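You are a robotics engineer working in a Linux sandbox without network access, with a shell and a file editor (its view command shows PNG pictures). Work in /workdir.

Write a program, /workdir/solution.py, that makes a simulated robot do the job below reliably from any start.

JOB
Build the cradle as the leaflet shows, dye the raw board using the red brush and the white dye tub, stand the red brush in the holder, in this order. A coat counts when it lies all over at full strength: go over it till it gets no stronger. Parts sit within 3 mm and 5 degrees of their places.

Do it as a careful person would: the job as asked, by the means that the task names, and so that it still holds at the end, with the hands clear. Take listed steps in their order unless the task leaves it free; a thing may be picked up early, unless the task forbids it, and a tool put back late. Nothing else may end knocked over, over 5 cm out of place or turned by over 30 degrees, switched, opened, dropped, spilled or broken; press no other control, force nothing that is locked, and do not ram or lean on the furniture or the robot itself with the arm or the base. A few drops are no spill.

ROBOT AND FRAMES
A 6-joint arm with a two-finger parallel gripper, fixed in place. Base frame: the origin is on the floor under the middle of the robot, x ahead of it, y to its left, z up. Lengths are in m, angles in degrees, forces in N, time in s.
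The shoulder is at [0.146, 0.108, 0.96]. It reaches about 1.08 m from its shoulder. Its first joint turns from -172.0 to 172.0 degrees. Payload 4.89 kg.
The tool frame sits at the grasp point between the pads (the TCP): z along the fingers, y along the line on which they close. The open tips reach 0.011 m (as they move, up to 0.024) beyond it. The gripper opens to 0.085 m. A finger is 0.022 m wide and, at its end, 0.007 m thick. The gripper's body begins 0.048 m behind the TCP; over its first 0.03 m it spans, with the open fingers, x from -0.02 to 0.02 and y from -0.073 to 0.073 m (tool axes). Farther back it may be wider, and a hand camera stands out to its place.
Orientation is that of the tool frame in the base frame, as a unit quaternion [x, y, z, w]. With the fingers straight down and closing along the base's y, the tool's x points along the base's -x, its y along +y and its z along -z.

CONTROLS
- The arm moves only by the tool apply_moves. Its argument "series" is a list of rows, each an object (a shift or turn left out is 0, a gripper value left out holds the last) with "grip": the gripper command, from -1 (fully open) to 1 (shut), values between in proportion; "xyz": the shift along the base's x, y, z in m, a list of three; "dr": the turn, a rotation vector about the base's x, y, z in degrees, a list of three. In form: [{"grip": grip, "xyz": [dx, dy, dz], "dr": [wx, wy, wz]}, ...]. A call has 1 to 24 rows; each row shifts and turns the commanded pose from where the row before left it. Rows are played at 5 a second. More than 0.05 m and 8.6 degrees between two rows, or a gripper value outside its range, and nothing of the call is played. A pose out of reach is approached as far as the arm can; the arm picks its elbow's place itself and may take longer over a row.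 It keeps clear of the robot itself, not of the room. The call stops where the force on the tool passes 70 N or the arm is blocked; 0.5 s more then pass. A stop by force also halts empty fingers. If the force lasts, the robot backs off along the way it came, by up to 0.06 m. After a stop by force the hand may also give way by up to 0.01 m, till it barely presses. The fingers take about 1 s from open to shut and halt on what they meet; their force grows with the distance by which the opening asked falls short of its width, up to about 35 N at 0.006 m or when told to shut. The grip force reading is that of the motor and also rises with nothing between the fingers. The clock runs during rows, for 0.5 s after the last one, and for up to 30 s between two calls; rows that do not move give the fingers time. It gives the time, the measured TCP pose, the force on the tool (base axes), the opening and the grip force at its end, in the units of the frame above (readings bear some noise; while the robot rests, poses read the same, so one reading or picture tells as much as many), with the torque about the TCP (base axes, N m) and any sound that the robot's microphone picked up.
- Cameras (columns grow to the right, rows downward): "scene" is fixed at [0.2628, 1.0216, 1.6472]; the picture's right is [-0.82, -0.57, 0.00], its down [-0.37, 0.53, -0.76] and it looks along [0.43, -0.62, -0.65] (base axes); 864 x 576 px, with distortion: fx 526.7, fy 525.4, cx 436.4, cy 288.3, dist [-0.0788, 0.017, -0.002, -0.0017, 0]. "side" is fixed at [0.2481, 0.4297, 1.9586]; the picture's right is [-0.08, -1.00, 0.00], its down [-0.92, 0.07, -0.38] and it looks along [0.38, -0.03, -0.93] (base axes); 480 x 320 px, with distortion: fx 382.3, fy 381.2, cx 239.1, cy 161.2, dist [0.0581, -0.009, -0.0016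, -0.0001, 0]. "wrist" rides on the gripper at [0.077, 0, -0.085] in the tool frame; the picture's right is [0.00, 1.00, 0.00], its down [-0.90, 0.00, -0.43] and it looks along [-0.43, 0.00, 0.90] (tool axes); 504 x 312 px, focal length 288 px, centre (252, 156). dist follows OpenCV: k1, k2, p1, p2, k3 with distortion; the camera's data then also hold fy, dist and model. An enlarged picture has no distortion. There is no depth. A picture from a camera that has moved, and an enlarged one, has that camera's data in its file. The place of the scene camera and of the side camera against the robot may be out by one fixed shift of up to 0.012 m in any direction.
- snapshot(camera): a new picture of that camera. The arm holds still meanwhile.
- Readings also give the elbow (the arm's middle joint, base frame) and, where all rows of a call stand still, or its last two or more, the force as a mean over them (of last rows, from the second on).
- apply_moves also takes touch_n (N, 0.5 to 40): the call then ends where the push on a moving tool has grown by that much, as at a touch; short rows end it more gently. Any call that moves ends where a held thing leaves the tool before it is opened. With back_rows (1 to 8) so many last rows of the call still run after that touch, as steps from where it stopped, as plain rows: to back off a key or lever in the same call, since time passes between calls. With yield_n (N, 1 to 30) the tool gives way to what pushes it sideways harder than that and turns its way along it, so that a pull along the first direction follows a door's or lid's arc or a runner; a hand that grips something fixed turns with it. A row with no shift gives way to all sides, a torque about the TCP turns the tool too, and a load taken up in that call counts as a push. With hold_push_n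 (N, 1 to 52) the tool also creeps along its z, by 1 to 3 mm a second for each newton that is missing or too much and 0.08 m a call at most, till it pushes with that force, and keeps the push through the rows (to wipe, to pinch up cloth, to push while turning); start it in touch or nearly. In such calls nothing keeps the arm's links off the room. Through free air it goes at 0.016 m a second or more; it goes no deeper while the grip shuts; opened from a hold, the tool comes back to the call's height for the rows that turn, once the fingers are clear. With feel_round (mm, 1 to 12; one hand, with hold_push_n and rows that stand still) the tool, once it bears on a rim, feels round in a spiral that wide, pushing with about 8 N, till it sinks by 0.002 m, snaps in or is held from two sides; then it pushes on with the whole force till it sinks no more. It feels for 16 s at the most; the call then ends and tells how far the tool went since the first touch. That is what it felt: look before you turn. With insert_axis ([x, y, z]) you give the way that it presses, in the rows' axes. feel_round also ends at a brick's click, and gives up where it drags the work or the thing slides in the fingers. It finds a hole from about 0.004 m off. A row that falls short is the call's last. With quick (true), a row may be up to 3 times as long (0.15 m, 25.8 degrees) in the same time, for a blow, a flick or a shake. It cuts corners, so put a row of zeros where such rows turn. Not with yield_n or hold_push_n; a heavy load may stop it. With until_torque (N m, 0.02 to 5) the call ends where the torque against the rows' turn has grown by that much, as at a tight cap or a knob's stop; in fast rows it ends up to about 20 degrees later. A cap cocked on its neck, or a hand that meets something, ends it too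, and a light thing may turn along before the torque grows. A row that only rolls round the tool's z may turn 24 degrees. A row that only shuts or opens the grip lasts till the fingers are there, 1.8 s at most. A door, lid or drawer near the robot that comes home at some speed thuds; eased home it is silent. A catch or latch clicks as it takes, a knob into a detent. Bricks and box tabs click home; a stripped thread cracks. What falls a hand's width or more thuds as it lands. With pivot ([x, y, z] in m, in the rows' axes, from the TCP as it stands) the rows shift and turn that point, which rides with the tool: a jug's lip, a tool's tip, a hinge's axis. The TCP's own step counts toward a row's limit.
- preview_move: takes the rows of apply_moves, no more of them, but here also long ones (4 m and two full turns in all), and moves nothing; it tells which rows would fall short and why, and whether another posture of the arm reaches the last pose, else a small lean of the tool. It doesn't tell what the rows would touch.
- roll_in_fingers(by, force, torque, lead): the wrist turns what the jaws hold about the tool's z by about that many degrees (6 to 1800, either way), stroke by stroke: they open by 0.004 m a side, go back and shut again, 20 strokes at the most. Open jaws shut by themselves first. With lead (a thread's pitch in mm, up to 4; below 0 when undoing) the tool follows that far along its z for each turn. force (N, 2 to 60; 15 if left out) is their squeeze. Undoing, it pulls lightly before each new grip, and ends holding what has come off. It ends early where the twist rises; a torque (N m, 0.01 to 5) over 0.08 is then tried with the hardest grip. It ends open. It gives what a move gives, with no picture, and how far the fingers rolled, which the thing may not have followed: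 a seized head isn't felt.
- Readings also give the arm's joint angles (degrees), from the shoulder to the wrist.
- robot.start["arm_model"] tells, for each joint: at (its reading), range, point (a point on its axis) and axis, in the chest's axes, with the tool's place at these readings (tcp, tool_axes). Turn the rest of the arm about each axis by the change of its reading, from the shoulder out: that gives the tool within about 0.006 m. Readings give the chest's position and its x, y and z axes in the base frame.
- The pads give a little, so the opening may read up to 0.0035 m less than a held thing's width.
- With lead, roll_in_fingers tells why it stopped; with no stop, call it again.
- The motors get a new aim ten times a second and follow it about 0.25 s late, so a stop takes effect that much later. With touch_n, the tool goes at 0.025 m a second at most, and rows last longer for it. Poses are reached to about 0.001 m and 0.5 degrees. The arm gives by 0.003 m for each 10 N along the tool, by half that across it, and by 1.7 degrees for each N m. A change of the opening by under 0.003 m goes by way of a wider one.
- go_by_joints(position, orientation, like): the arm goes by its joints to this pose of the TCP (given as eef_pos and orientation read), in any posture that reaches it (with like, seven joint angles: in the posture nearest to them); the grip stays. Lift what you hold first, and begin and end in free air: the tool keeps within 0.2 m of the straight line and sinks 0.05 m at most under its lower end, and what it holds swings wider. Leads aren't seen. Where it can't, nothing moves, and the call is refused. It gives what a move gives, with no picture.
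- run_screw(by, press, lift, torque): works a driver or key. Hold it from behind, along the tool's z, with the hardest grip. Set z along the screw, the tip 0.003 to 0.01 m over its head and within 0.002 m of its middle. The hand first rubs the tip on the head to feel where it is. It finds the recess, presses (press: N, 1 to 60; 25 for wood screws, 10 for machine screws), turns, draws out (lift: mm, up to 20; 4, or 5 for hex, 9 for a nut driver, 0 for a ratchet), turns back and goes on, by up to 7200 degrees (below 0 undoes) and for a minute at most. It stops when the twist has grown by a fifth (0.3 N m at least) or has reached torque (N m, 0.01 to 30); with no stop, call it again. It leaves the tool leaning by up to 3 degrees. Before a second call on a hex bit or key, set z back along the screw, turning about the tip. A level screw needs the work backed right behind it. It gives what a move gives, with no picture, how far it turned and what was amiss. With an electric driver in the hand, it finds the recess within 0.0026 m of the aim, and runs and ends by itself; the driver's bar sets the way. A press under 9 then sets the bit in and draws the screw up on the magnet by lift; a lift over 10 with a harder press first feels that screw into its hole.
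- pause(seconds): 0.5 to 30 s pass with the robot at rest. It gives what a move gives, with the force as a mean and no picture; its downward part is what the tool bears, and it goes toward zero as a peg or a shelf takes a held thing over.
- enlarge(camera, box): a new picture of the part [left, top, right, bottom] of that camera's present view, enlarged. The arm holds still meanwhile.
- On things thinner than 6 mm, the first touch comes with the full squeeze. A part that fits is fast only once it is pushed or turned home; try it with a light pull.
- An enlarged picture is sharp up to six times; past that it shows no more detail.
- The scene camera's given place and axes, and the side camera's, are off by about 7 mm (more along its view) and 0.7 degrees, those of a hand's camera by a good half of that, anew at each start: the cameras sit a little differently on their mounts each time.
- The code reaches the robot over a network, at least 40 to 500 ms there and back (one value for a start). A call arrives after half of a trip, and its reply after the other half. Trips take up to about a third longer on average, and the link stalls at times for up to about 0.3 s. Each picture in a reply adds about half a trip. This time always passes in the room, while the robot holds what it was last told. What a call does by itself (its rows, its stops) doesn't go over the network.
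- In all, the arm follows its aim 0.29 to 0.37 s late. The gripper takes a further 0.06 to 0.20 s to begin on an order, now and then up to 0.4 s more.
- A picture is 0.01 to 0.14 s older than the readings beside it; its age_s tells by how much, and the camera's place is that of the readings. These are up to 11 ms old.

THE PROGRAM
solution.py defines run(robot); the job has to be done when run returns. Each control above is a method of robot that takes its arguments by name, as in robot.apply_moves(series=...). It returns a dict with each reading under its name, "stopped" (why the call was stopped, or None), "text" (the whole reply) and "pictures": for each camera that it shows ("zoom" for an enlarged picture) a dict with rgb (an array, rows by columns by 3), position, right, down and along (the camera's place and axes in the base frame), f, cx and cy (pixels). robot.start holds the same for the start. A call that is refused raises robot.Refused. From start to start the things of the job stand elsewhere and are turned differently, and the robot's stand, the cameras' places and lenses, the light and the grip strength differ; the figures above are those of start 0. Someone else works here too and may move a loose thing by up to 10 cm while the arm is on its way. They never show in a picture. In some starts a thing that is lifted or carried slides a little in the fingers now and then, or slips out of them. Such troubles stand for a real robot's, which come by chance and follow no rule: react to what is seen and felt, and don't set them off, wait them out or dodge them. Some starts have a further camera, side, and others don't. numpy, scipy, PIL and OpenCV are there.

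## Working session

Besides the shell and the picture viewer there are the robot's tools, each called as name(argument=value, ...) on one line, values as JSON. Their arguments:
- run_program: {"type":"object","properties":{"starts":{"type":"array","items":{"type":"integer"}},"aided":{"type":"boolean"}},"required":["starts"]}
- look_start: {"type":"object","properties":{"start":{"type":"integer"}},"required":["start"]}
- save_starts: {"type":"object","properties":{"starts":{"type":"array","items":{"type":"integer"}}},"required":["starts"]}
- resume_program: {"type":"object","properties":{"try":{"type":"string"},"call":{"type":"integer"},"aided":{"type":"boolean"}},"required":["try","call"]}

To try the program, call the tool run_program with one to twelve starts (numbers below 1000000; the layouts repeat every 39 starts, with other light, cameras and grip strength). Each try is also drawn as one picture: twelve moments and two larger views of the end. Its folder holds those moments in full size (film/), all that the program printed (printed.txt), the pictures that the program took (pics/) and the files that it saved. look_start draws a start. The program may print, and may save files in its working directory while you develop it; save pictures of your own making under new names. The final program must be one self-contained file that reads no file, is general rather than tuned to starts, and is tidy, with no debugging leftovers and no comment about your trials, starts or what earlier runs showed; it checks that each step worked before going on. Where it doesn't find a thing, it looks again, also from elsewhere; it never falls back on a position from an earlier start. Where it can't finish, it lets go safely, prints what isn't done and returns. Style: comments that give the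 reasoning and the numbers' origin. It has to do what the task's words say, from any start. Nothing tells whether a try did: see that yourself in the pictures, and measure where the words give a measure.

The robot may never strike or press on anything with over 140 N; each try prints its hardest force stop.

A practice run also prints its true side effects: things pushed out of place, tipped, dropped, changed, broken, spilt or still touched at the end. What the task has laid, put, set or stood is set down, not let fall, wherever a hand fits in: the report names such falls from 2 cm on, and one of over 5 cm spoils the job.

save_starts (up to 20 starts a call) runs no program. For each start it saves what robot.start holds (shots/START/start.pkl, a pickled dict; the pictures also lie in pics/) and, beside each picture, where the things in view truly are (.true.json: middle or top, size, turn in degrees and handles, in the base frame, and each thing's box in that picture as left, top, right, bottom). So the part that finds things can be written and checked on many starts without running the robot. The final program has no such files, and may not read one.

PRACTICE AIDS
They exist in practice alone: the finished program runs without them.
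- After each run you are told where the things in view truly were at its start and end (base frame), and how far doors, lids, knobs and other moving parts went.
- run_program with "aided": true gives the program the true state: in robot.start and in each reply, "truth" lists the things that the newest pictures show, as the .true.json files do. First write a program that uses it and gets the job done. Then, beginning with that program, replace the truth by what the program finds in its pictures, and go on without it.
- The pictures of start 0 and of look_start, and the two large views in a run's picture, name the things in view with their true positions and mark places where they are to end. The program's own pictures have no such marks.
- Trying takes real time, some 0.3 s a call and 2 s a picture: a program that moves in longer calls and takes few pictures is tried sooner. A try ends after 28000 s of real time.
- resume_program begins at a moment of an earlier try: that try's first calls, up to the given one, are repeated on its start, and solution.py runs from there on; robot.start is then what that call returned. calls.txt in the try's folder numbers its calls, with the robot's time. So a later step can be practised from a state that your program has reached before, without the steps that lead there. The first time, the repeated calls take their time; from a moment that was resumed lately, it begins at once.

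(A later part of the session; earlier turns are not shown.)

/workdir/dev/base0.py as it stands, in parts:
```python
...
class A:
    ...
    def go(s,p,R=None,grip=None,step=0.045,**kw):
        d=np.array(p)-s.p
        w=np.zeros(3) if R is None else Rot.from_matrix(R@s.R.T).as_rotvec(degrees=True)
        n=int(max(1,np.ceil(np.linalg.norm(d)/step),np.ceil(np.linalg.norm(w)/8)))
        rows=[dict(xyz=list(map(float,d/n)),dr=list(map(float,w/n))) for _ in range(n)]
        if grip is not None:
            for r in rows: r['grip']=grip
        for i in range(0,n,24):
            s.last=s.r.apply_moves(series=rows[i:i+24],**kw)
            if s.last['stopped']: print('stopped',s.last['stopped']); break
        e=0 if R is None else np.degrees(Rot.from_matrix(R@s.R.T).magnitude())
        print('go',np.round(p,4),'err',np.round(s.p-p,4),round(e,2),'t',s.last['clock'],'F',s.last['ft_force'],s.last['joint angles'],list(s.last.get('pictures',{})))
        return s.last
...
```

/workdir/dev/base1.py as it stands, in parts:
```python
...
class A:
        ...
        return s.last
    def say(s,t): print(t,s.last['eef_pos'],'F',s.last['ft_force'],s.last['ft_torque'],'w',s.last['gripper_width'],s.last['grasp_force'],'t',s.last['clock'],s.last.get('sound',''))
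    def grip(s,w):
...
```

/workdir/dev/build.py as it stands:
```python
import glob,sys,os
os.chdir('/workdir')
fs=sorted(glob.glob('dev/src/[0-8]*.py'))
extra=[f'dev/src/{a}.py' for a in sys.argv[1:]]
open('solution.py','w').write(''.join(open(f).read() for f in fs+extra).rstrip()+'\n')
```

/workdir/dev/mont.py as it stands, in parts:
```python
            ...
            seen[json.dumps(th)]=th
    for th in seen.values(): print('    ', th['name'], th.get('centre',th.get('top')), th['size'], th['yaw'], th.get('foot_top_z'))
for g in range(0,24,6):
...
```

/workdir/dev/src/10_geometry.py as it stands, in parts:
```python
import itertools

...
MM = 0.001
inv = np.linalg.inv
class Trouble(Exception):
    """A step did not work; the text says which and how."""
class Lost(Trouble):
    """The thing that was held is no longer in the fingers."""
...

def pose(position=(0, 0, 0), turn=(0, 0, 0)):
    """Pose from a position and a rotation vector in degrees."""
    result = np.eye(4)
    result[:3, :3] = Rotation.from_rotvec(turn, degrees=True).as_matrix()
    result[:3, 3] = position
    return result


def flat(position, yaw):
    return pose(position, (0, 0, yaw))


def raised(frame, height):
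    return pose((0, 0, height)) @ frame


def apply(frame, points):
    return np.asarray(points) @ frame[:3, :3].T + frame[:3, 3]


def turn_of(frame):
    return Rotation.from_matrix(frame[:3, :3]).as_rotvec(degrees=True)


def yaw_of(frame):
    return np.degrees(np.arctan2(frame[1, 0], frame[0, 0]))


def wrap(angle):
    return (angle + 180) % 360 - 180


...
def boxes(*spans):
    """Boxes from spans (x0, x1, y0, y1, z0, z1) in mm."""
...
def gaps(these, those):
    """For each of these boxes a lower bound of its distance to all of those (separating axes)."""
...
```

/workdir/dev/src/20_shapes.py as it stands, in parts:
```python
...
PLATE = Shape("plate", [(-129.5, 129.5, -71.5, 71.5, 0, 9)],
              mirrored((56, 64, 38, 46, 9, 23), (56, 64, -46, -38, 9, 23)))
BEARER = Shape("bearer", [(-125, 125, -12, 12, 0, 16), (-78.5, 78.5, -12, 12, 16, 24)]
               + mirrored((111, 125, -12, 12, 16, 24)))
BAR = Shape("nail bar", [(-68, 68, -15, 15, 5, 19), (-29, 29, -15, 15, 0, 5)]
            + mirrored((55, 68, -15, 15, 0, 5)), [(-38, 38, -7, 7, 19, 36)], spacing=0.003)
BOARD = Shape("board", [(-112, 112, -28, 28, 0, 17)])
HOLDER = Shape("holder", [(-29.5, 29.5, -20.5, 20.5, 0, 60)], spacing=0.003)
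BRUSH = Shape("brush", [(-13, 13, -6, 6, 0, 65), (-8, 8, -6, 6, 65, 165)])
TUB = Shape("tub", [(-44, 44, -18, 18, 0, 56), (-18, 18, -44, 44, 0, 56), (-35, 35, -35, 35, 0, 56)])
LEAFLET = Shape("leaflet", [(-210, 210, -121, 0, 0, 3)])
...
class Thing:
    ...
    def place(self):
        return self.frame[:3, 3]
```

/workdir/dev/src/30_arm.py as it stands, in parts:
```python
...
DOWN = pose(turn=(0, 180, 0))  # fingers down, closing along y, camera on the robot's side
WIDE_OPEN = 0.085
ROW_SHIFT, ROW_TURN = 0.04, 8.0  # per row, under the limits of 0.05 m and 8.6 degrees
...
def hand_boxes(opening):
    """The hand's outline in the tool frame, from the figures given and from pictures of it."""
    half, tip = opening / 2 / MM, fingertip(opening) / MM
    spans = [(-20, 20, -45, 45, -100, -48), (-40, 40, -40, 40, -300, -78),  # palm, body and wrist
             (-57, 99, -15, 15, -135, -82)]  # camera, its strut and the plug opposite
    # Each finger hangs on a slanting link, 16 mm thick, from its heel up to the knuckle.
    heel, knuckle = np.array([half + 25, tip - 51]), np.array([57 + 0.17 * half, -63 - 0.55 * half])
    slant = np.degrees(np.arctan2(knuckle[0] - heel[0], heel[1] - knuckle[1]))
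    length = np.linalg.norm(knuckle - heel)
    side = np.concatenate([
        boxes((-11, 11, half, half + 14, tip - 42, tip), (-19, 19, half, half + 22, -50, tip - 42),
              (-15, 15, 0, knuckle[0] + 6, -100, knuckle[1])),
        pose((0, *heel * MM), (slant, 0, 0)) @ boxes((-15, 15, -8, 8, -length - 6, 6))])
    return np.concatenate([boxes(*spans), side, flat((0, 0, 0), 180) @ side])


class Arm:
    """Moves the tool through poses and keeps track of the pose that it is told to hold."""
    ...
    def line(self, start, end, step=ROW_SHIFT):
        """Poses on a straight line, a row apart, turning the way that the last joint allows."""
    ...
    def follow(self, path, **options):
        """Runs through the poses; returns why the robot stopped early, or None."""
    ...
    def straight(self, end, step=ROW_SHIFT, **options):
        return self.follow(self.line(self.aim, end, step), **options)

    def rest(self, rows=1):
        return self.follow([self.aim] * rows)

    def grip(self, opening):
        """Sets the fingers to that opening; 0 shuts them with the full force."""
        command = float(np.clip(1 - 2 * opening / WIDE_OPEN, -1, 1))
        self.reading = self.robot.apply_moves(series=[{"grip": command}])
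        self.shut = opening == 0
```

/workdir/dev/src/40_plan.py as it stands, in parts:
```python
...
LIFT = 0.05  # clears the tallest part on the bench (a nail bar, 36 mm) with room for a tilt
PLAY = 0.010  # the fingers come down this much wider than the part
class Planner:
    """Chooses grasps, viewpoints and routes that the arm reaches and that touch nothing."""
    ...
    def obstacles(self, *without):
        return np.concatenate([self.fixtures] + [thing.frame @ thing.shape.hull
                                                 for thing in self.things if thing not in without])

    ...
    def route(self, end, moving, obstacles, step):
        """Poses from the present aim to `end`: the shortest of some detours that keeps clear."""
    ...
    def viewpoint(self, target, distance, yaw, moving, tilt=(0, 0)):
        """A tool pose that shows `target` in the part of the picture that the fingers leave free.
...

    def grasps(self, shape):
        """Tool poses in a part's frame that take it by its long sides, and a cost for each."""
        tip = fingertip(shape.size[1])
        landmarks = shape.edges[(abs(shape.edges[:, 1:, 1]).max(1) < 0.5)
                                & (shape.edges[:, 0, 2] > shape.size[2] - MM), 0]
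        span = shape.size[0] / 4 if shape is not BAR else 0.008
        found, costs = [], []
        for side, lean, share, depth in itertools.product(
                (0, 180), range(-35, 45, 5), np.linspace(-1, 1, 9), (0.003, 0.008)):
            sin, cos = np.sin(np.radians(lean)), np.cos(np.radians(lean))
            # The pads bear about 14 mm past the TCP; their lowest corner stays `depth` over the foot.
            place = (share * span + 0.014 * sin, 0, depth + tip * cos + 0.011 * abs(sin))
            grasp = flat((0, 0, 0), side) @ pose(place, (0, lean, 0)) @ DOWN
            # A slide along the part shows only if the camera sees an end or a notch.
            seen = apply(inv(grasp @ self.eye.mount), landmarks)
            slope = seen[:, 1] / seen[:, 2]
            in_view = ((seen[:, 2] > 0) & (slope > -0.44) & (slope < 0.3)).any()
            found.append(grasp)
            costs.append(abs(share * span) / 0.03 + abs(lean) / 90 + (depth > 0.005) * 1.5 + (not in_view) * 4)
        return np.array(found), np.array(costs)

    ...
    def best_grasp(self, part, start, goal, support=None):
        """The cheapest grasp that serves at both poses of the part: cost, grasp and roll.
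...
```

```bash
cd /workdir/dev/src; sed -i 's/^import itertools/import functools\nimport itertools/' 10_geometry.py; python3 - <<'E'
s=open('40_plan.py').read()
s=s.replace("    def grasps(self, shape):","    @functools.cache\n    def grasps(self, shape):")
open('40_plan.py','w').write(s)
E
cat > 90_aided.py <<'E'
import pickle, time
def camframe(c):
    T=np.eye(4); T[:3,:4]=np.column_stack([c['right'],c['down'],c['along'],c['position']]); T[:3,:3]=Rotation.from_matrix(T[:3,:3]).as_matrix(); return T
KINDS={'bearer':(BEARER,0),'bar':(BAR,90),'board':(BOARD,0),'tub':(TUB,0),'brush':(BRUSH,90)}
class Eye:
    def __init__(s,robot,arm): s.mount=inv(arm.tool)@camframe(robot.start['pictures']['wrist'])
class Job:
    def __init__(s,robot):
        s.robot=robot; s.arm=Arm(robot); s.eye=Eye(robot,s.arm); s.plan=Planner(s.arm,s.eye); s.held=None; s.log=[]
        T=robot.start['truth']; h=[x for x in T if 'brush' in x['name']][0]['centre']
        s.plate=Thing(PLATE,flat((h[0]-0.0228,h[1]+0.305,0.8),90)); s.holder=Thing(HOLDER,flat((h[0],h[1],0.8),0))
        s.plan.things=[s.plate,s.holder,Thing(LEAFLET,flat((h[0]-0.058,h[1]+0.665,0.8),90))]
        s.plan.fixtures=s.plate.frame@boxes((-1500,1000,-1000,300,-100,-10),(-1500,1000,-1000,-95,0,40),(-1500,1000,-1000,-210,0,150))
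        s.update(T,True)
    def update(s,T,first=False):
        for x in T:
            k=x['name'].split()[-1]
            if k not in KINDS: continue
            shape,dy=KINDS[k]; F=flat((*x['centre'][:2],x['foot_top_z'][0]),x['yaw']+dy)
            same=[t for t in s.plan.things if t.shape is shape]
            n=2 if k in('bearer','bar') else 1
            if len(same)<n and all(np.linalg.norm(t.place-F[:3,3])>0.02 for t in same): s.plan.things.append(Thing(shape,F)); continue
            if s.held is not None: s.held.frame=s.arm.tool@inv(s.grasp)
            t=min(same,key=lambda t:np.linalg.norm(t.place-F[:3,3]))
            c=apply(t.frame,[0,0,x['size'][2]/2]); d=(np.array(x['centre'])-c)*1000
            if t is s.held:
                dl=t.frame[:3,:3].T@d
                print('   held',k,'off(local mm)',dl.round(1),'tilt',x['tilt'],'dyaw',round(wrap(2*(x['yaw']+dy-yaw_of(t.frame)))/2,1), 'SLID' if np.abs(dl).max()>2 or x['tilt']>1 else '')
                s.slid=(dl/1000,x)
            else:
                if np.abs(d).max()>2 or x['tilt']>1: print('   MOVED',k,d.round(1),x)
                t.frame=F
    def snap(s,tag,cam='wrist'):
        r=s.robot.snapshot(camera=cam); p=dict(r['pictures'][cam]); rgb=p.pop('rgb')
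        p['png']=cv2.imencode('.png',rgb[:,:,::-1])[1]
        s.update(r['truth'])
        s.log.append(dict(tag=tag,cam=cam,pic=p,reading={k:v for k,v in s.arm.reading.items() if k not in('pictures','text')},truth=r['truth'],
             things=[(t.shape.name,t.frame.copy()) for t in s.plan.things],held=None if s.held is None else (s.held.shape.name,s.grasp.copy())))
        pickle.dump(s.log,open('log.pkl','wb'))
    def moving(s):
        m=hand_boxes(s.arm.opening)
        return m if s.held is None else np.concatenate([m,inv(s.grasp)@s.held.shape.hull])
    def chk(s,stop,what):
        if stop and 'changed by as much' not in stop:
            print('   STOP',what,stop,s.arm.reading['text'].replace('\n',' | '))
            s.snap('stop'); s.snap('stop','scene')
            if s.held is not None and s.arm.opening<0.005 or 'left' in stop: raise Lost(what)
        return stop
    def travel(s,end):
        s.chk(s.arm.follow(s.plan.route(end,s.moving(),s.plan.obstacles(s.held),0.03 if s.held else ROW_SHIFT)),'travel')
        e=inv(s.arm.aim)@s.arm.tool
        if np.linalg.norm(e[:3,3])>0.003 or np.linalg.norm(turn_of(e))>1: print('   OFF',e[:3,3],turn_of(e),s.arm.reading['joint angles'])
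    def look(s,tag,target,dist,yaw,tilt=(0,0)):
        s.travel(s.plan.viewpoint(np.array(target),dist,yaw,s.moving(),tilt)); s.snap(tag)
    def survey(s):
        for y in (-0.2,0.15,0.5):
            s.arm.follow(s.arm.line(s.arm.aim,pose((0.55,y,1.25),(0,-15,0))@DOWN)); s.arm.rest(); s.snap('survey')
        P=s.plate.place
        for yaw,tilt in ((-90,(0,0)),(0,(-20,0)),(0,(0,-20)),(90,(0,0)),(90,(20,0))):
            s.look('calib',P,0.28,yaw,tilt)
        s.look('holder',s.holder.place+(0,0,0.06),0.3,0)
    def pick(s,part,grasp,roll):
        s.arm.grip(part.shape.size[1]+PLAY)
        s.travel(raised(part.frame@roll@grasp,LIFT)); before=part.frame.copy(); s.snap('hover')
        if np.linalg.norm(before[:3,3]-part.place)>0.003: return False
        tool=part.frame@roll@grasp
        if s.chk(s.arm.straight(tool,touch_n=8),'descend'): print('   touched on descent',s.arm.force,(s.arm.tool[:3,3]-tool[:3,3]))
        s.arm.rest(); s.arm.grip(0); print('   grip',s.arm.opening,s.arm.reading['grasp_force'],s.arm.force,s.arm.reading['ft_torque'])
        if abs(s.arm.opening-part.shape.size[1])>0.004:
            s.arm.grip(part.shape.size[1]+PLAY); s.arm.straight(raised(tool,LIFT)); s.snap('missed','scene'); return False
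        s.held=part; s.grasp=grasp.copy(); s.grasp[[0,2],3]+=(part.frame[:3,:3].T@(s.arm.tool[:3,3]-tool[:3,3]))[[0,2]]
        s.snap('gripped')
        s.chk(s.arm.straight(raised(tool,LIFT),0.015),'lift'); s.arm.rest(); s.snap('lifted'); return True
    def put(s,goal):
        s.travel(raised(goal@s.grasp,LIFT))
        s.arm.straight(raised(goal@s.grasp,0.02),0.015); s.arm.rest(); s.slid=None; s.snap('over')
        if s.slid and np.abs(s.slid[0]).max()>0.0015: s.grasp[[0,2],3]-=s.slid[0][[0,2]]
        for k,(dx,dy) in enumerate([(0,0),(0,0),(1.2,0),(-1.2,0),(0,1.2),(0,-1.2),(2.4,0),(-2.4,0)]):
            tool=goal@pose((dx*MM,dy*MM,0))@s.grasp
            if k: s.arm.straight(raised(tool,0.016),0.01)
            for push in range(3):
                stop=s.chk(s.arm.straight(raised(tool,-0.003),touch_n=6),'put')
                left=s.arm.tool[2,3]-tool[2,3]
                print('   put',k,push,'left',round(left*1000,1),'xy',((s.arm.tool[:2,3]-tool[:2,3])*1000).round(1),'F',s.arm.force,s.arm.reading['ft_torque'],bool(stop))
                if left<0.0015: break
            if left<0.0015: break
        s.arm.grip(s.held.shape.size[1]+PLAY); part=s.held; part.frame=goal.copy(); s.held=None
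        s.chk(s.arm.straight(raised(tool,LIFT),0.02),'leave'); s.arm.rest(); s.snap('left')
    def transfer(s,parts,seat,syms):
        for attempt in range(4):
            shape=parts[0].shape; sup=s.plate if shape is BEARER else None
            c,g,roll,part,goal=min(((*s.plan.best_grasp(p,p.frame,seat@flat((0,0,0),a),sup),p,seat@flat((0,0,0),a)) for p in parts for a in syms),key=lambda x:x[0])
            final=True
            if c>5:
                best=None
                spots=sorted(((p,s.plate.frame@flat((u,v,0),0)) for p in parts for u in np.arange(-0.45,0.3,0.03) for v in np.arange(-0.03,0.16,0.03)),key=lambda q:np.linalg.norm(q[0].place-q[1][:3,3]))
                n=0
                for p,F in spots:
                    for dy in (0,-45,45,-90,90):
                        S=flat(F[:3,3],yaw_of(seat)+dy)
                        if gaps(S@shape.hull,s.plan.obstacles(p)[1:]).min()<0.02: continue
                        n+=1; c2=s.plan.best_grasp(p,S,seat,sup)[0]
                        if c2>4: continue
                        c1,g1,r1=s.plan.best_grasp(p,p.frame,S)
                        if best is None or c1+c2<best[0]: best=(c1+c2,g1,r1,p,S)
                    if n>25 or best and best[0]<4.5: break
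                if best and best[0]<c+1: c,g,roll,part,goal=best; final=False
            print(shape.name,'cost',round(c,1),'lean',turn_of(g@DOWN).round(),g[:3,3].round(3),'roll',turn_of(roll)[0].round(),'final',final,'t',s.arm.reading['clock'])
            s.arm.grip(WIDE_OPEN); before=part.frame.copy()
            s.look('before',part.place,0.26,yaw_of(part.frame@g@DOWN))
            if np.linalg.norm(before[:3,3]-part.place)>0.003: continue
            if not s.pick(part,g,roll): continue
            s.put(goal)
            if final:
                parts.remove(part); s.arm.grip(WIDE_OPEN); s.look('placed',part.place,0.26,yaw_of(s.arm.aim@DOWN)); print('   placed',((part.place-goal[:3,3])*1000).round(1),round(wrap(yaw_of(part.frame)-yaw_of(goal)),1)); return part
        raise Trouble('transfer')
    def run(s):
        s.survey(); of=lambda sh:[t for t in s.plan.things if t.shape is sh]; P=s.plate.frame
        parts=of(BEARER)
        for y in (-0.042,0.042): s.transfer(parts,P@flat((0,y,0.009),0),(0,180))
        parts=of(BAR)
        for x in (0.095,-0.095): s.transfer(parts,P@flat((x,0,0.02),-90),(0,))
        board=s.transfer(of(BOARD),P@flat((0,0,0.056),0),(0,180))
        brush,tub=of(BRUSH)[0],of(TUB)[0]
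        s.look('tub',tub.place+(0,0,0.05),0.28,0); s.look('brush',s.holder.place+(0,0,0.08),0.28,0,(0,-20)); s.look('brush',s.holder.place+(0,0,0.08),0.28,-60,(35,0))
        g=pose((-0.002,0,0.130),(0,-25,0))@DOWN; home=flat(brush.place,0)
        s.arm.grip(0.03); s.travel(raised(home@g,0.07)); s.snap('brush hover'); s.chk(s.arm.straight(home@g,touch_n=8),'descend'); s.arm.rest(); s.arm.grip(0); print('   grip',s.arm.opening,s.arm.force)
        s.held=brush; s.grasp=g.copy(); s.snap('brush gripped'); s.chk(s.arm.straight(raised(home@g,0.085),0.01),'lift'); s.arm.rest(); s.snap('brush lifted')
        def coat():
            s.travel(board.frame@flat((0,0.0,0.05),-yaw_of(board.frame))@flat((0.0,0,0),0)@g); s.snap('coat')
        coat()
        def dip():
            s.travel(flat(tub.place+(0,0,0.085),0)@g); s.snap('over tub')
            s.chk(s.arm.straight(flat(tub.place+(0,0,0.014),0)@g,touch_n=4),'dip'); s.arm.rest(3); s.chk(s.arm.straight(flat(tub.place+(0,0,0.05),0)@g,0.01),'dip'); s.robot.pause(seconds=5)
            s.chk(s.arm.straight(flat(tub.place+(0,0,0.09),0)@g,0.01),'dip')
        B=flat(board.place+(0,0,0.017),yaw_of(P)-90)
        for rnd in range(3):
            dip()
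            for x in (0.014,-0.014):
                s.travel(B@pose((x,0,0.02))@g); s.snap('over board')
                s.chk(s.arm.straight(B@pose((x,0,-0.012))@g,0.002,touch_n=2),'touch'); z=(inv(B)@s.arm.tool@inv(g))[2,3]; print('   touch at',round(z*1000,1),s.arm.force,(inv(B)@s.arm.aim@inv(g))[2,3])
                z-=0.0008
                for y in (0.105,-0.105,0.105,-0.105,0):
                    s.chk(s.arm.straight(B@pose((x,y,z))@g,0.015),'stroke'); print('     ',s.arm.force,end='')
                print(); s.chk(s.arm.straight(B@pose((x,0,0.02))@g,0.015),'up')
            coat()
        s.travel(raised(home@g,0.075)); s.snap('over holder'); s.snap('over holder','scene')
        s.chk(s.arm.straight(raised(home@g,-0.01),touch_n=4),'stand'); print('   stand',((s.arm.tool@inv(g))[:3,3]-home[:3,3])*1000,s.arm.force)
        s.arm.grip(0.03); s.held=None; brush.frame=home; s.arm.straight(raised(home@g,0.07),0.02); s.arm.grip(WIDE_OPEN)
        s.look('brush end',s.holder.place+(0,0,0.08),0.28,0,(0,-20)); s.look('board end',board.place,0.26,0)
        s.travel(pose((0.55,0.15,1.25),(0,-15,0))@DOWN)
def run(robot):
    j=Job(robot); t=time.process_time()
    try: j.run()
    except Trouble as e:
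        print('TROUBLE',repr(e))
        j.held=None; j.arm.straight(raised(j.arm.aim,0.05)); j.arm.grip(WIDE_OPEN); j.snap('trouble','scene'); j.travel(pose((0.55,0.15,1.25),(0,-15,0))@DOWN); j.snap('trouble')
    j.snap('end','scene'); print('leaflet',[x for x in j.log[-1]['truth'] if 'leaf' in x['name']],'cpu',time.process_time()-t,'clock',j.arm.reading['clock'])
E
cd /workdir; python3 dev/build.py 90_aided; python3 -c "import solution"
```

```text
(no output)
```

run_program(starts=[4], aided=true)

```text
start 4: the program ran to its end; ended at 64 s after 43 calls; force stops 0; side effects: none; picture: runs/013_start4/film.png
truly, at the start (base frame, m): notched bearer middle [0.761, 0.546, 0.812], turned -93.0 degrees; short nail bar middle [0.78, -0.042, 0.818], turned -54.0 degrees; notched bearer middle [0.827, 0.491, 0.812], turned -90.0 degrees; short nail bar middle [0.897, -0.022, 0.818], turned -169.0 degrees; raw board middle [0.78, 0.221, 0.808], turned -80.0 degrees; red brush middle [0.928, -0.115, 0.886], turned -90.0 degrees; white dye tub middle [0.902, -0.235, 0.828], turned -78.0 degrees; holder top [0.928, -0.115, 0.804], turned -90.0 degrees
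truly, at the end (base frame, m): notched bearer middle [0.764, 0.452, 0.821], turned -94.0 degrees; short nail bar middle [0.78, -0.042, 0.818], turned -54.0 degrees; notched bearer middle [0.827, 0.491, 0.812], turned -90.0 degrees; short nail bar middle [0.897, -0.022, 0.818], turned -169.0 degrees; raw board middle [0.78, 0.221, 0.808], turned -80.0 degrees; red brush middle [0.928, -0.115, 0.886], turned -90.0 degrees; white dye tub middle [0.902, -0.235, 0.828], turned -78.0 degrees; holder top [0.928, -0.115, 0.804], turned -90.0 degrees
t 0 dyaw -0.0 
   STOP travel stopped in row 11: the held thing left the tool; the commanded pose is now the measured one clock: 55.4 | eef_pos: [0.7618, 0.3313, 0.8851] | orientation: [-0.681, 0.699, 0.153, 0.156] | ft_force: [-0.1, -1.0, 0.4] | ft_torque: [0.04, -0.01, -0.02] | gripper_width: 0.0001 | grasp_force: 36.3 | joint angles: [7.7, 40.9, 0.0, 77.2, 122.2, 65.1, -80.0] | elbow: [0.3361, 0.0474, 1.2841] | joints allow a turn about the tool's z of: [250.0, -90.0] | chest position: [0.0001, -0.0008, 0.9599] | chest axes: [[1.0, -0.0007, 0.0], [0.0007, 1.0, 0.0006], [0.0, -0.0006, 1.0]] | stopped in row 11: the held thing left the tool; the commanded pose is now the measured one
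   MOVED bearer [-63. -39.   9.] {'name': 'notched bearer', 'centre': [0.764, 0.452, 0.821], 'size': [0.25, 0.024, 0.024], 'yaw': -94.0, 'tilt': 4, 'foot_top_z': [0.8, 0.841]}
   MOVED bearer [63. 39.  0.] {'name': 'notched bearer', 'centre': [0.827, 0.491, 0.812], 'size': [0.25, 0.024, 0.024], 'yaw': -90.0, 'tilt': 0, 'foot_top_z': [0.8, 0.824]}
   MOVED bearer [-63. -39.   9.] {'name': 'notched bearer', 'centre': [0.764, 0.452, 0.821], 'size': [0.25, 0.024, 0.024], 'yaw': -94.0, 'tilt': 4, 'foot_top_z': [0.8, 0.841]}
   MOVED bearer [63. 39.  0.] {'name': 'notched bearer', 'centre': [0.827, 0.491, 0.812], 'size': [0.25, 0.024, 0.024], 'yaw': -90.0, 'tilt': 0, 'foot_top_z': [0.8, 0.824]}
TROUBLE Lost('travel')
   MOVED bearer [-63. -39.   9.] {'name': 'notched bearer', 'centre': [0.764, 0.452, 0.821], 'size': [0.25, 0.024, 0.024], 'yaw': -94.0, 'tilt': 4, 'foot_top_z': [0.8, 0.841]}
   MOVED bearer [63. 39.  0.] {'name': 'notched bearer', 'centre': [0.827, 0.491, 0.812], 'size': [0.25, 0.024, 0.024], 'yaw': -90.0, 'tilt': 0, 'foot_top_z': [0.8, 0.824]}
   MOVED bearer [-63. -39.   9.] {'name': 'notched bearer', 'centre': [0.764, 0.452, 0.821], 'size': [0.25, 0.024, 0.024], 'yaw': -94.0, 'tilt': 4, 'foot_top_z': [0.8, 0.841]}
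   MOVED bearer [63. 39.  0.] {'name': 'notched bearer', 'centre': [0.827, 0.491, 0.812], 'size': [0.25, 0.024, 0.024], 'yaw': -90.0, 'tilt': 0, 'foot_top_z': [0.8, 0.824]}
   MOVED bearer [-63. -39.   9.] {'name': 'notched bearer', 'centre': [0.764, 0.452, 0.821], 'size': [0.25, 0.024, 0.024], 'yaw': -94.0, 'tilt': 4, 'foot_top_z': [0.8, 0.841]}
   MOVED bearer [63. 39.  0.] {'name': 'notched bearer', 'centre': [0.827, 0.491, 0.812], 'size': [0.25, 0.024, 0.024], 'yaw': -90.0, 'tilt': 0, 'foot_top_z': [0.8, 0.824]}
leaflet [] cpu 4.507760524 clock 63.6
```

```bash
cd /workdir; head -c 3500 runs/013_start4/printed.txt; ls runs/013_start4 runs/013_start4/film
```

```text
   MOVED board [422.  191.   -0.5] {'name': 'paper-wrapped board', 'centre': [1.202, 0.412, 0.815], 'size': [0.646, 0.4, 0.031], 'yaw': -90.0, 'tilt': 0, 'foot_top_z': [0.8, 0.831]}
   MOVED board [-422.  -191.    -0.5] {'name': 'raw board', 'centre': [0.78, 0.221, 0.808], 'size': [0.224, 0.056, 0.017], 'yaw': -80.0, 'tilt': 0, 'foot_top_z': [0.8, 0.817]}
   MOVED board [422.  191.   -0.5] {'name': 'paper-wrapped board', 'centre': [1.202, 0.412, 0.815], 'size': [0.646, 0.4, 0.031], 'yaw': -90.0, 'tilt': 0, 'foot_top_z': [0.8, 0.831]}
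   MOVED board [-422.  -191.    -0.5] {'name': 'raw board', 'centre': [0.78, 0.221, 0.808], 'size': [0.224, 0.056, 0.017], 'yaw': -80.0, 'tilt': 0, 'foot_top_z': [0.8, 0.817]}
   MOVED board [422.  191.   -0.5] {'name': 'paper-wrapped board', 'centre': [1.202, 0.412, 0.815], 'size': [0.646, 0.4, 0.031], 'yaw': -90.0, 'tilt': 0, 'foot_top_z': [0.8, 0.831]}
   MOVED board [-422.  -191.    -0.5] {'name': 'raw board', 'centre': [0.78, 0.221, 0.808], 'size': [0.224, 0.056, 0.017], 'yaw': -80.0, 'tilt': 0, 'foot_top_z': [0.8, 0.817]}
   MOVED board [422.  191.   -0.5] {'name': 'paper-wrapped board', 'centre': [1.202, 0.412, 0.815], 'size': [0.646, 0.4, 0.031], 'yaw': -90.0, 'tilt': 0, 'foot_top_z': [0.8, 0.831]}
   MOVED board [-422.  -191.    -0.5] {'name': 'raw board', 'centre': [0.78, 0.221, 0.808], 'size': [0.224, 0.056, 0.017], 'yaw': -80.0, 'tilt': 0, 'foot_top_z': [0.8, 0.817]}
   MOVED board [422.  191.   -0.5] {'name': 'paper-wrapped board', 'centre': [1.202, 0.412, 0.815], 'size': [0.646, 0.4, 0.031], 'yaw': -90.0, 'tilt': 0, 'foot_top_z': [0.8, 0.831]}
   MOVED board [-422.  -191.    -0.5] {'name': 'raw board', 'centre': [0.78, 0.221, 0.808], 'size': [0.224, 0.056, 0.017], 'yaw': -80.0, 'tilt': 0, 'foot_top_z': [0.8, 0.817]}
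bearer cost 0.4 lean [ 39.  -0. 176.] [ 0.006 -0.     0.029] roll 0.0 final True t 32.2
   grip 0.0243 44.6 [-0.6  1.1  0.7] [0.23, -0.03, 0.03]
   held bearer off(local mm) [-0.1  0.2 -0. ] tilt 0 dyaw -0.0 
   held bearer off(local mm) [-0.5 -0.2 -0.4] tilt 0 dyaw -0.0 
   STOP travel stopped in row 11: the held thing left the tool; the commanded pose is now the measured one clock: 55.4 | eef_pos: [0.7618, 0.3313, 0.8851] | orientation: [-0.681, 0.699, 0.153, 0.156] | ft_force: [-0.1, -1.0, 0.4] | ft_torque: [0.04, -0.01, -0.02] | gripper_width: 0.0001 | grasp_force: 36.3 | joint angles: [7.7, 40.9, 0.0, 77.2, 122.2, 65.1, -80.0] | elbow: [0.3361, 0.0474, 1.2841] | joints allow a turn about the tool's z of: [250.0, -90.0] | chest position: [0.0001, -0.0008, 0.9599] | chest axes: [[1.0, -0.0007, 0.0], [0.0007, 1.0, 0.0006], [0.0, -0.0006, 1.0]] | stopped in row 11: the held thing left the tool; the commanded pose is now the measured one
   MOVED bearer [-63. -39.   9.] {'name': 'notched bearer', 'centre': [0.764, 0.452, 0.821], 'size': [0.25, 0.024, 0.024], 'yaw': -94.0, 'tilt': 4, 'foot_top_z': [0.8, 0.841]}
   MOVED bearer [63. 39.  0.] {'name': 'notched bearer', 'centre': [0.827, 0.491, 0.812], 'size': [0.25, 0.024, 0.024], 'yaw': -90.0, 'tilt': 0, 'foot_top_z': [0.8, 0.824]}
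   MOVED bearer [-63. -39.   9.] {'name': 'notched bearer', 'centre': [0.764, 0.452, 0.821], 'size': [0.25, 0.024, 0.024], 'yaw': -94.0, 'tilt': 4, 'foot_top_z': [0.8, 0.841]}
   MOVED bearer [63. 39.  0.] {'name': 'notched bearer', 'centre': [0.827, 0.491, 0.812], 'size': [0.25, 0.024, 0.024], 'yaw': -90.0, 'tilt': 0, 'foot_top_z': [0.8, 0.824]}
TROUBLE Lost('travel')
   MOVED bearer [-63. -39.   9.] {'naruns/013_start4:
calls.txt
film
film.png
log.pkl
pics
printed.txt
solution.py

runs/013_start4/film:
00_0s.png
01_6s.png
02_11s.png
03_22s.png
04_28s.png
05_35s.png
06_42s.png
07_48s.png
08_56s.png
09_59s.png
10_64s.png
11_64s.png
```

View /workdir/runs/013_start4/film.png

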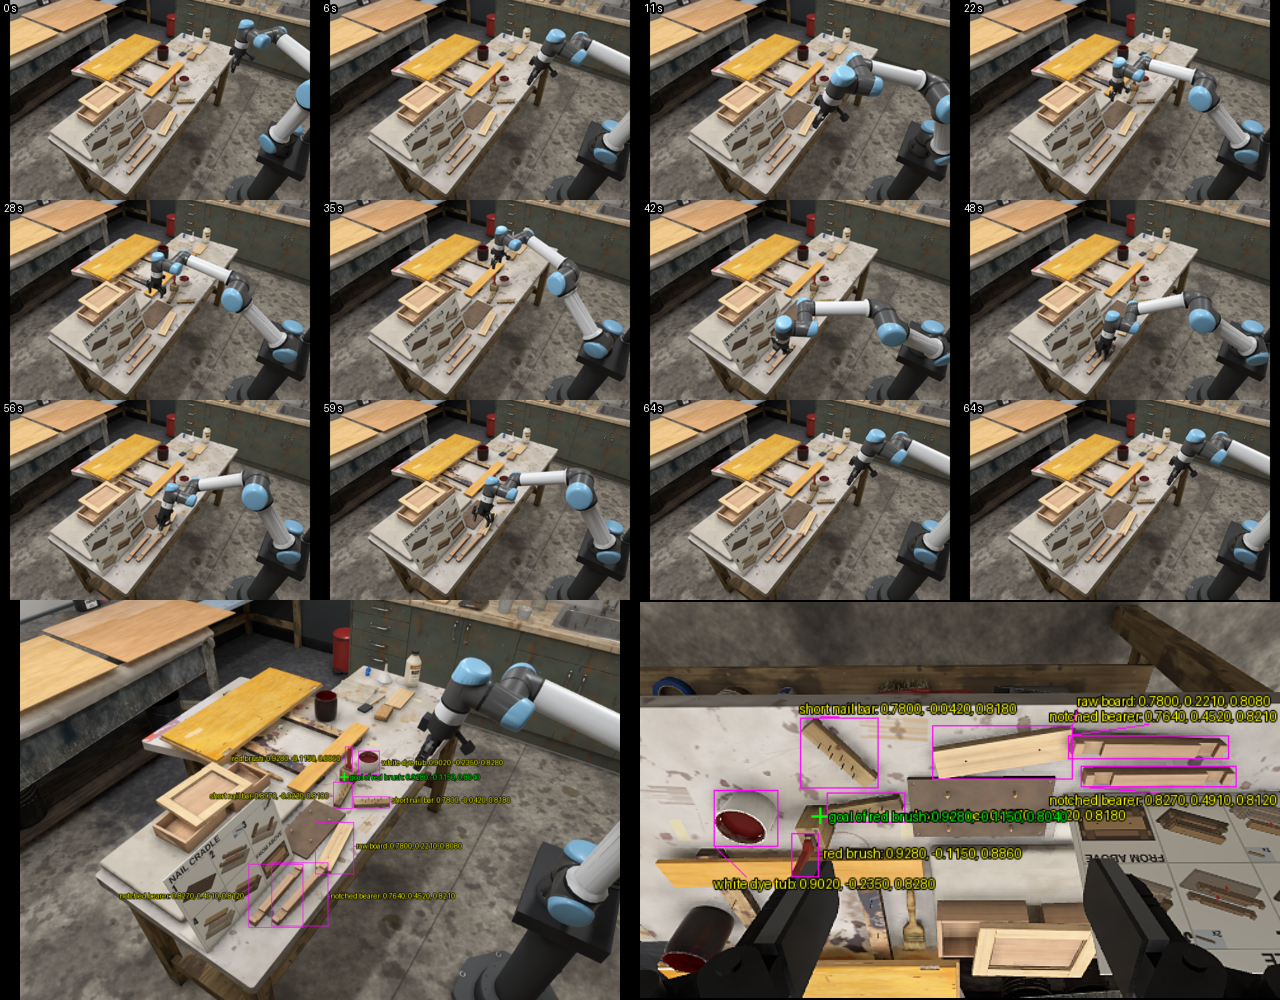

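```bash
cd /workdir/dev/src; python3 - <<'E'
s=open('90_aided.py').read()
s=s.replace("if k not in KINDS: continue","if k not in KINDS or x['name'] not in ('notched bearer','short nail bar','raw board','red brush','white dye tub'): continue")
s=s.replace("    def update(s,T,first=False):\n        for x in T:","    def update(s,T,first=False):\n        used=[]\n        near=lambda x:min([np.linalg.norm(t.place[:2]-x.get('centre',[0,0])[:2]) for t in s.plan.things if t is not s.held])\n        for x in sorted(T,key=near):")
s=s.replace("t=min(same,key=lambda t:np.linalg.norm(t.place-F[:3,3]))","same=[t for t in same if t not in used]\n            if not same: continue\n            t=min(same,key=lambda t:np.linalg.norm(t.place-F[:3,3])); used.append(t)")
s=s.replace("F=flat((*x['centre'][:2],x['foot_top_z'][0]),x['yaw']+dy)","F=flat((*x['centre'][:2],x['foot_top_z'][0] if x['tilt']<2 else x['centre'][2]-x['size'][2]/2),x['yaw']+dy)")
s=s.replace("if np.abs(d).max()>2 or x['tilt']>1: print","if np.abs(d).max()>2 or x['tilt']!=getattr(t,'tilt',0): print")
s=s.replace("                t.frame=F\n","                t.frame=F; t.tilt=x['tilt']\n")
s=s.replace("""            print('   STOP',what,stop,s.arm.reading['text'].replace('\\n',' | '))
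            s.snap('stop'); s.snap('stop','scene')
            if s.held is not None and s.arm.opening<0.005 or 'left' in stop: raise Lost(what)
""","""            print('   STOP',what,stop,s.arm.reading['text'].replace('\\n',' | ')[:220],s.arm.reading.get('sound'))
            if s.held is not None and s.arm.opening<0.005 or 'left' in stop:
                t=s.held; t.frame=s.arm.tool@inv(s.grasp); s.held=None; print('   LOST',t.shape.name,'at',t.place.round(3)); s.arm.straight(raised(s.arm.aim,0.04)); s.arm.grip(WIDE_OPEN); s.snap('lost','scene')
                for yaw,tilt in ((0,(0,0)),(-70,(20,0)),(70,(-20,0))): s.look('lost',t.place,0.33,yaw,tilt)
                if getattr(t,'tilt',0)>25 or t.shape is BRUSH: raise Trouble('toppled')
                raise Lost(what)
            s.snap('stop'); s.snap('stop','scene')
""")
s=s.replace("            if c>5:\n","            tilted=getattr(part,'tilt',0)>1\n            if tilted: c=99\n            if c>5:\n")
s=s.replace("for p in parts for u in","for p in ([part] if tilted else parts) for u in").replace("flat((u,v,0),0)) for p","flat((u,v,0),0)) for p").replace("np.arange(-0.45,0.3,0.03)","np.arange(-0.45,0.4,0.03)").replace("np.arange(-0.03,0.16,0.03)","np.arange(-0.03,0.19,0.03)")
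s=s.replace("""            if not s.pick(part,g,roll): continue
            s.put(goal)
""","""            try:
                if not s.pick(part,g,roll): continue
                s.put(goal,final)
            except Lost: continue
""")
s=s.replace("def put(s,goal):","def put(s,goal,final):").replace("            if left<0.0015: break\n        s.arm.grip","            if left<0.0015 or not final: break\n        s.arm.grip")
s=s.replace("for attempt in range(4):","for attempt in range(6):")
s=s.replace("            print(shape.name,'cost'","            if g is None: raise Trouble('no grasp')\n            print(shape.name,'cost'")
s=s.replace("print('   held',k,","(np.abs(dl).max()>1.5 or x['tilt']>0) and print('   held',k,")
s=s.replace("'clock',j.arm.reading['clock'])","'clock',j.arm.reading['clock']); print(' '*1700)")
open('90_aided.py','w').write(s)
E
cd /workdir; python3 dev/build.py 90_aided; python3 -c "import solution"
```

```text
(no output)
```

run_program(starts=[4,6,11,23], aided=true)

```text
start 4: the program ran to its end; ended at 295 s after 189 calls; force stops 0; side effects: none; picture: runs/014_start4/film.png
truly, at the start (base frame, m): notched bearer middle [0.761, 0.546, 0.812], turned -93.0 degrees; short nail bar middle [0.78, -0.042, 0.818], turned -54.0 degrees; notched bearer middle [0.827, 0.491, 0.812], turned -90.0 degrees; short nail bar middle [0.897, -0.022, 0.818], turned -169.0 degrees; raw board middle [0.78, 0.221, 0.808], turned -80.0 degrees; red brush middle [0.928, -0.115, 0.886], turned -90.0 degrees; white dye tub middle [0.902, -0.235, 0.828], turned -78.0 degrees; holder top [0.928, -0.115, 0.804], turned -90.0 degrees
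truly, at the end (base frame, m): notched bearer middle [0.947, 0.19, 0.821], turned -90.0 degrees; short nail bar middle [0.784, -0.047, 0.818], turned -49.0 degrees; notched bearer middle [0.752, 0.486, 0.812], turned -91.0 degrees; short nail bar middle [0.904, 0.285, 0.834], turned -90.0 degrees; raw board middle [0.774, 0.249, 0.808], turned -80.0 degrees; red brush middle [0.927, -0.121, 0.886], turned -90.0 degrees; white dye tub middle [0.902, -0.235, 0.828], turned -78.0 degrees; holder top [0.928, -0.115, 0.804], turned -90.0 degrees
9.0
   OFF [-0.00265882 -0.06150671  0.04508078] [ 0.20832217 -0.51122279 -0.11174674] [0.0, 31.0, 0.0, 84.5, 112.9, 76.7, 79.6]
   OFF [ 0.02375912 -0.05963158  0.0320819 ] [-0.48634432 -0.55463842  0.71093451] [20.4, 43.0, 0.0, 79.2, 117.8, 115.3, 102.0]
   MOVED bearer [-1.  5.  0.] {'name': 'notched bearer', 'centre': [0.752, 0.486, 0.812], 'size': [0.25, 0.024, 0.024], 'yaw': -91.0, 'tilt': 0, 'foot_top_z': [0.8, 0.824]}
   MOVED board [-1.   5.  -0.5] {'name': 'raw board', 'centre': [0.774, 0.249, 0.808], 'size': [0.224, 0.056, 0.017], 'yaw': -80.0, 'tilt': 0, 'foot_top_z': [0.8, 0.817]}
TROUBLE Trouble('transfer')
   OFF [ 0.07155506 -0.0028      0.02865664] [ 0.11359418 -0.5148514  -0.01495496] [2.1, -16.0, 0.0, 99.9, 99.4, 90.7, 2.1]
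leaflet [] cpu 21.045523893000002 clock 294.9

start 6: the program ran to its end; ended at 403 s after 243 calls; force stops 0; side effects: none; picture: runs/014_start6/film.png
truly, at the start (base frame, m): notched bearer middle [0.602, 0.459, 0.812], turned -88.0 degrees; short nail bar middle [0.766, -0.074, 0.818], turned -7.0 degrees; notched bearer middle [0.657, 0.448, 0.812], turned -91.0 degrees; short nail bar middle [0.627, -0.128, 0.818], turned 78.0 degrees; raw board middle [0.612, 0.165, 0.808], turned 84.0 degrees; red brush middle [0.778, -0.165, 0.886], turned -90.0 degrees; white dye tub middle [0.789, -0.271, 0.828], turned 77.0 degrees; holder top [0.778, -0.165, 0.804], turned -90.0 degrees
truly, at the end (base frame, m): notched bearer middle [0.713, 0.14, 0.821], turned 90.0 degrees; short nail bar middle [0.754, 0.046, 0.838], turned -90.0 degrees; notched bearer middle [0.797, 0.14, 0.821], turned 90.0 degrees; short nail bar middle [0.755, 0.236, 0.838], turned -90.0 degrees; raw board middle [0.755, 0.142, 0.864], turned 90.0 degrees; red brush middle [0.775, -0.101, 0.844], turned -91.0 degrees; white dye tub middle [0.789, -0.271, 0.828], turned 77.0 degrees; holder top [0.778, -0.165, 0.804], turned -90.0 degrees
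les: [- None
   LOST brush at [ 0.784 -0.224  0.887]
   MOVED brush [  -9.9  122.8 -125.8] {'name': 'red brush', 'centre': [0.775, -0.101, 0.844], 'size': [0.012, 0.028, 0.165], 'yaw': -91.0, 'tilt': 60, 'foot_top_z': [0.798, 0.89]}
   OFF [-0.00041943  0.00304832 -0.00161433] [-0.22729758  0.65311817 -0.02847021] [-15.9, 53.2, 0.0, 31.4, 70.2, 93.8, -15.4]
   OFF [0.00236955 0.00121777 0.00167008] [-0.37677791  0.59265522 -0.17892322] [-34.7, 53.8, 0.0, 37.5, 66.2, 65.5, 28.8]
   OFF [-0.00242209 -0.0002458  -0.00209045] [-0.19694606  0.35017783 -0.3396526 ] [2.2, 41.7, 0.0, 63.5, 97.6, 123.3, -64.9]
TROUBLE Trouble('toppled')
   OFF [-0.00068816  0.003       0.00090909] [-0.22720068  0.40887916  0.02991154] [2.4, -6.1, 0.0, 85.0, 93.4, 90.4, 2.4]
leaflet [] cpu 19.403175574 clock 402.6

start 11: the program ran to its end; ended at 588 s after 270 calls; force stops 0; side effects: none; picture: runs/014_start11/film.png
truly, at the start (base frame, m): notched bearer middle [0.706, 0.603, 0.812], turned -92.0 degrees; short nail bar middle [0.833, -0.112, 0.818], turned 47.0 degrees; notched bearer middle [0.776, 0.616, 0.812], turned -85.0 degrees; short nail bar middle [0.747, 0.05, 0.818], turned -62.0 degrees; raw board middle [0.716, 0.276, 0.808], turned -91.0 degrees; red brush middle [0.878, -0.015, 0.886], turned -90.0 degrees; white dye tub middle [0.894, 0.086, 0.828], turned -93.0 degrees; holder top [0.878, -0.015, 0.804], turned -90.0 degrees
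truly, at the end (base frame, m): notched bearer middle [0.897, 0.289, 0.821], turned -90.0 degrees; short nail bar middle [0.855, 0.194, 0.838], turned -90.0 degrees; notched bearer middle [0.813, 0.289, 0.821], turned 90.0 degrees; short nail bar middle [0.855, 0.384, 0.838], turned -90.0 degrees; raw board middle [0.855, 0.291, 0.864], turned 90.0 degrees; red brush middle [0.879, -0.011, 0.886], turned -90.0 degrees; white dye tub middle [0.894, 0.086, 0.828], turned -93.0 degrees; holder top [0.878, -0.015, 0.804], turned -90.0 degrees
   touch at 1.6 [1.  0.6 0.3] 0.0016079992168017143
      [ 0.8 -0.9  3. ]      [-0.6  1.2  2.8]      [-0.2 -0.4 -0.5]      [0.7 0.7 2.8]      [ 0.1 -1.8  1.8]
   touch at 1.6 [-0.6  0.3  0.5] 0.0015999999999999348
      [-0.7 -0.1  0. ]      [ 0.7 -0.6 -0.2]      [ 0.  -1.1  1. ]      [-0.9 -0.2 -0.4]      [-0.1 -0.6  2.2]
   held brush off(local mm) [ 1.6  0.1 -1.2] tilt 0 dyaw 0.0 
   stand [ 0.71271002 -2.3         1.60700469] [ 0.  -0.4  0.2]
   OFF [-0.00072492  0.00136142  0.00386094] [ 0.11441044 -0.04691376 -0.00579381] [-10.7, 41.3, 0.0, 46.4, 93.5, 89.0, -10.6]
   MOVED brush [ 1.   4.  -0.5] {'name': 'red brush', 'centre': [0.879, -0.011, 0.886], 'size': [0.012, 0.028, 0.165], 'yaw': -90.0, 'tilt': 4, 'foot_top_z': [0.804, 0.969]}
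leaflet [] cpu 15.400154427999999 clock 587.5

start 23: the program ran to its end; ended at 512 s after 264 calls; force stops 0; side effects: none; picture: runs/014_start23/film.png
truly, at the start (base frame, m): notched bearer middle [0.759, 0.541, 0.812], turned -92.0 degrees; short nail bar middle [0.753, -0.007, 0.818], turned 20.0 degrees; notched bearer middle [0.821, 0.57, 0.812], turned 84.0 degrees; short nail bar middle [0.887, -0.121, 0.818], turned -88.0 degrees; raw board middle [0.759, 0.282, 0.808], turned -74.0 degrees; red brush middle [0.928, -0.015, 0.886], turned -90.0 degrees; white dye tub middle [0.871, 0.08, 0.828], turned -112.0 degrees; holder top [0.928, -0.015, 0.804], turned -90.0 degrees
truly, at the end (base frame, m): notched bearer middle [0.947, 0.29, 0.821], turned -90.0 degrees; short nail bar middle [0.905, 0.195, 0.838], turned -90.0 degrees; notched bearer middle [0.863, 0.29, 0.821], turned 90.0 degrees; short nail bar middle [0.905, 0.386, 0.838], turned -90.0 degrees; raw board middle [0.904, 0.291, 0.864], turned 90.0 degrees; red brush middle [0.929, -0.011, 0.886], turned -90.0 degrees; white dye tub middle [0.871, 0.08, 0.828], turned -112.0 degrees; holder top [0.928, -0.015, 0.804], turned -90.0 degrees
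-0.4 -0.1  2.7] tilt 0 dyaw 0.1 SLID
   touch at -2.9 [-0.3 -0.7  0.3] -0.0029000000000000137
      [-0.2 -1.5  3.9]      [0.7 0.9 4.1]      [ 0.  -2.7  3.5]      [0.3 1.8 2.6]      [-0.4 -0.6  2.8]
   held brush off(local mm) [-0.1 -0.4  2.8] tilt 0 dyaw 0.1 SLID
   held brush off(local mm) [-0.5  0.1  2.6] tilt 0 dyaw 0.1 SLID
   held brush off(local mm) [-0.5  0.1  2.6] tilt 0 dyaw 0.1 SLID
   stand [ 0.95898037 -1.04777789 -2.99744642] [-0.1 -0.8  1. ]
   MOVED brush [ 1.   4.  -0.5] {'name': 'red brush', 'centre': [0.929, -0.011, 0.886], 'size': [0.012, 0.028, 0.165], 'yaw': -90.0, 'tilt': 3, 'foot_top_z': [0.804, 0.969]}
   OFF [-0.00310423  0.00135358 -0.00027667] [ 0.213634   -0.13780103  0.3317864 ] [5.8, 56.4, 0.0, 25.8, 88.4, 80.6, 20.2]
leaflet [] cpu 14.355691232 clock 511.4
```

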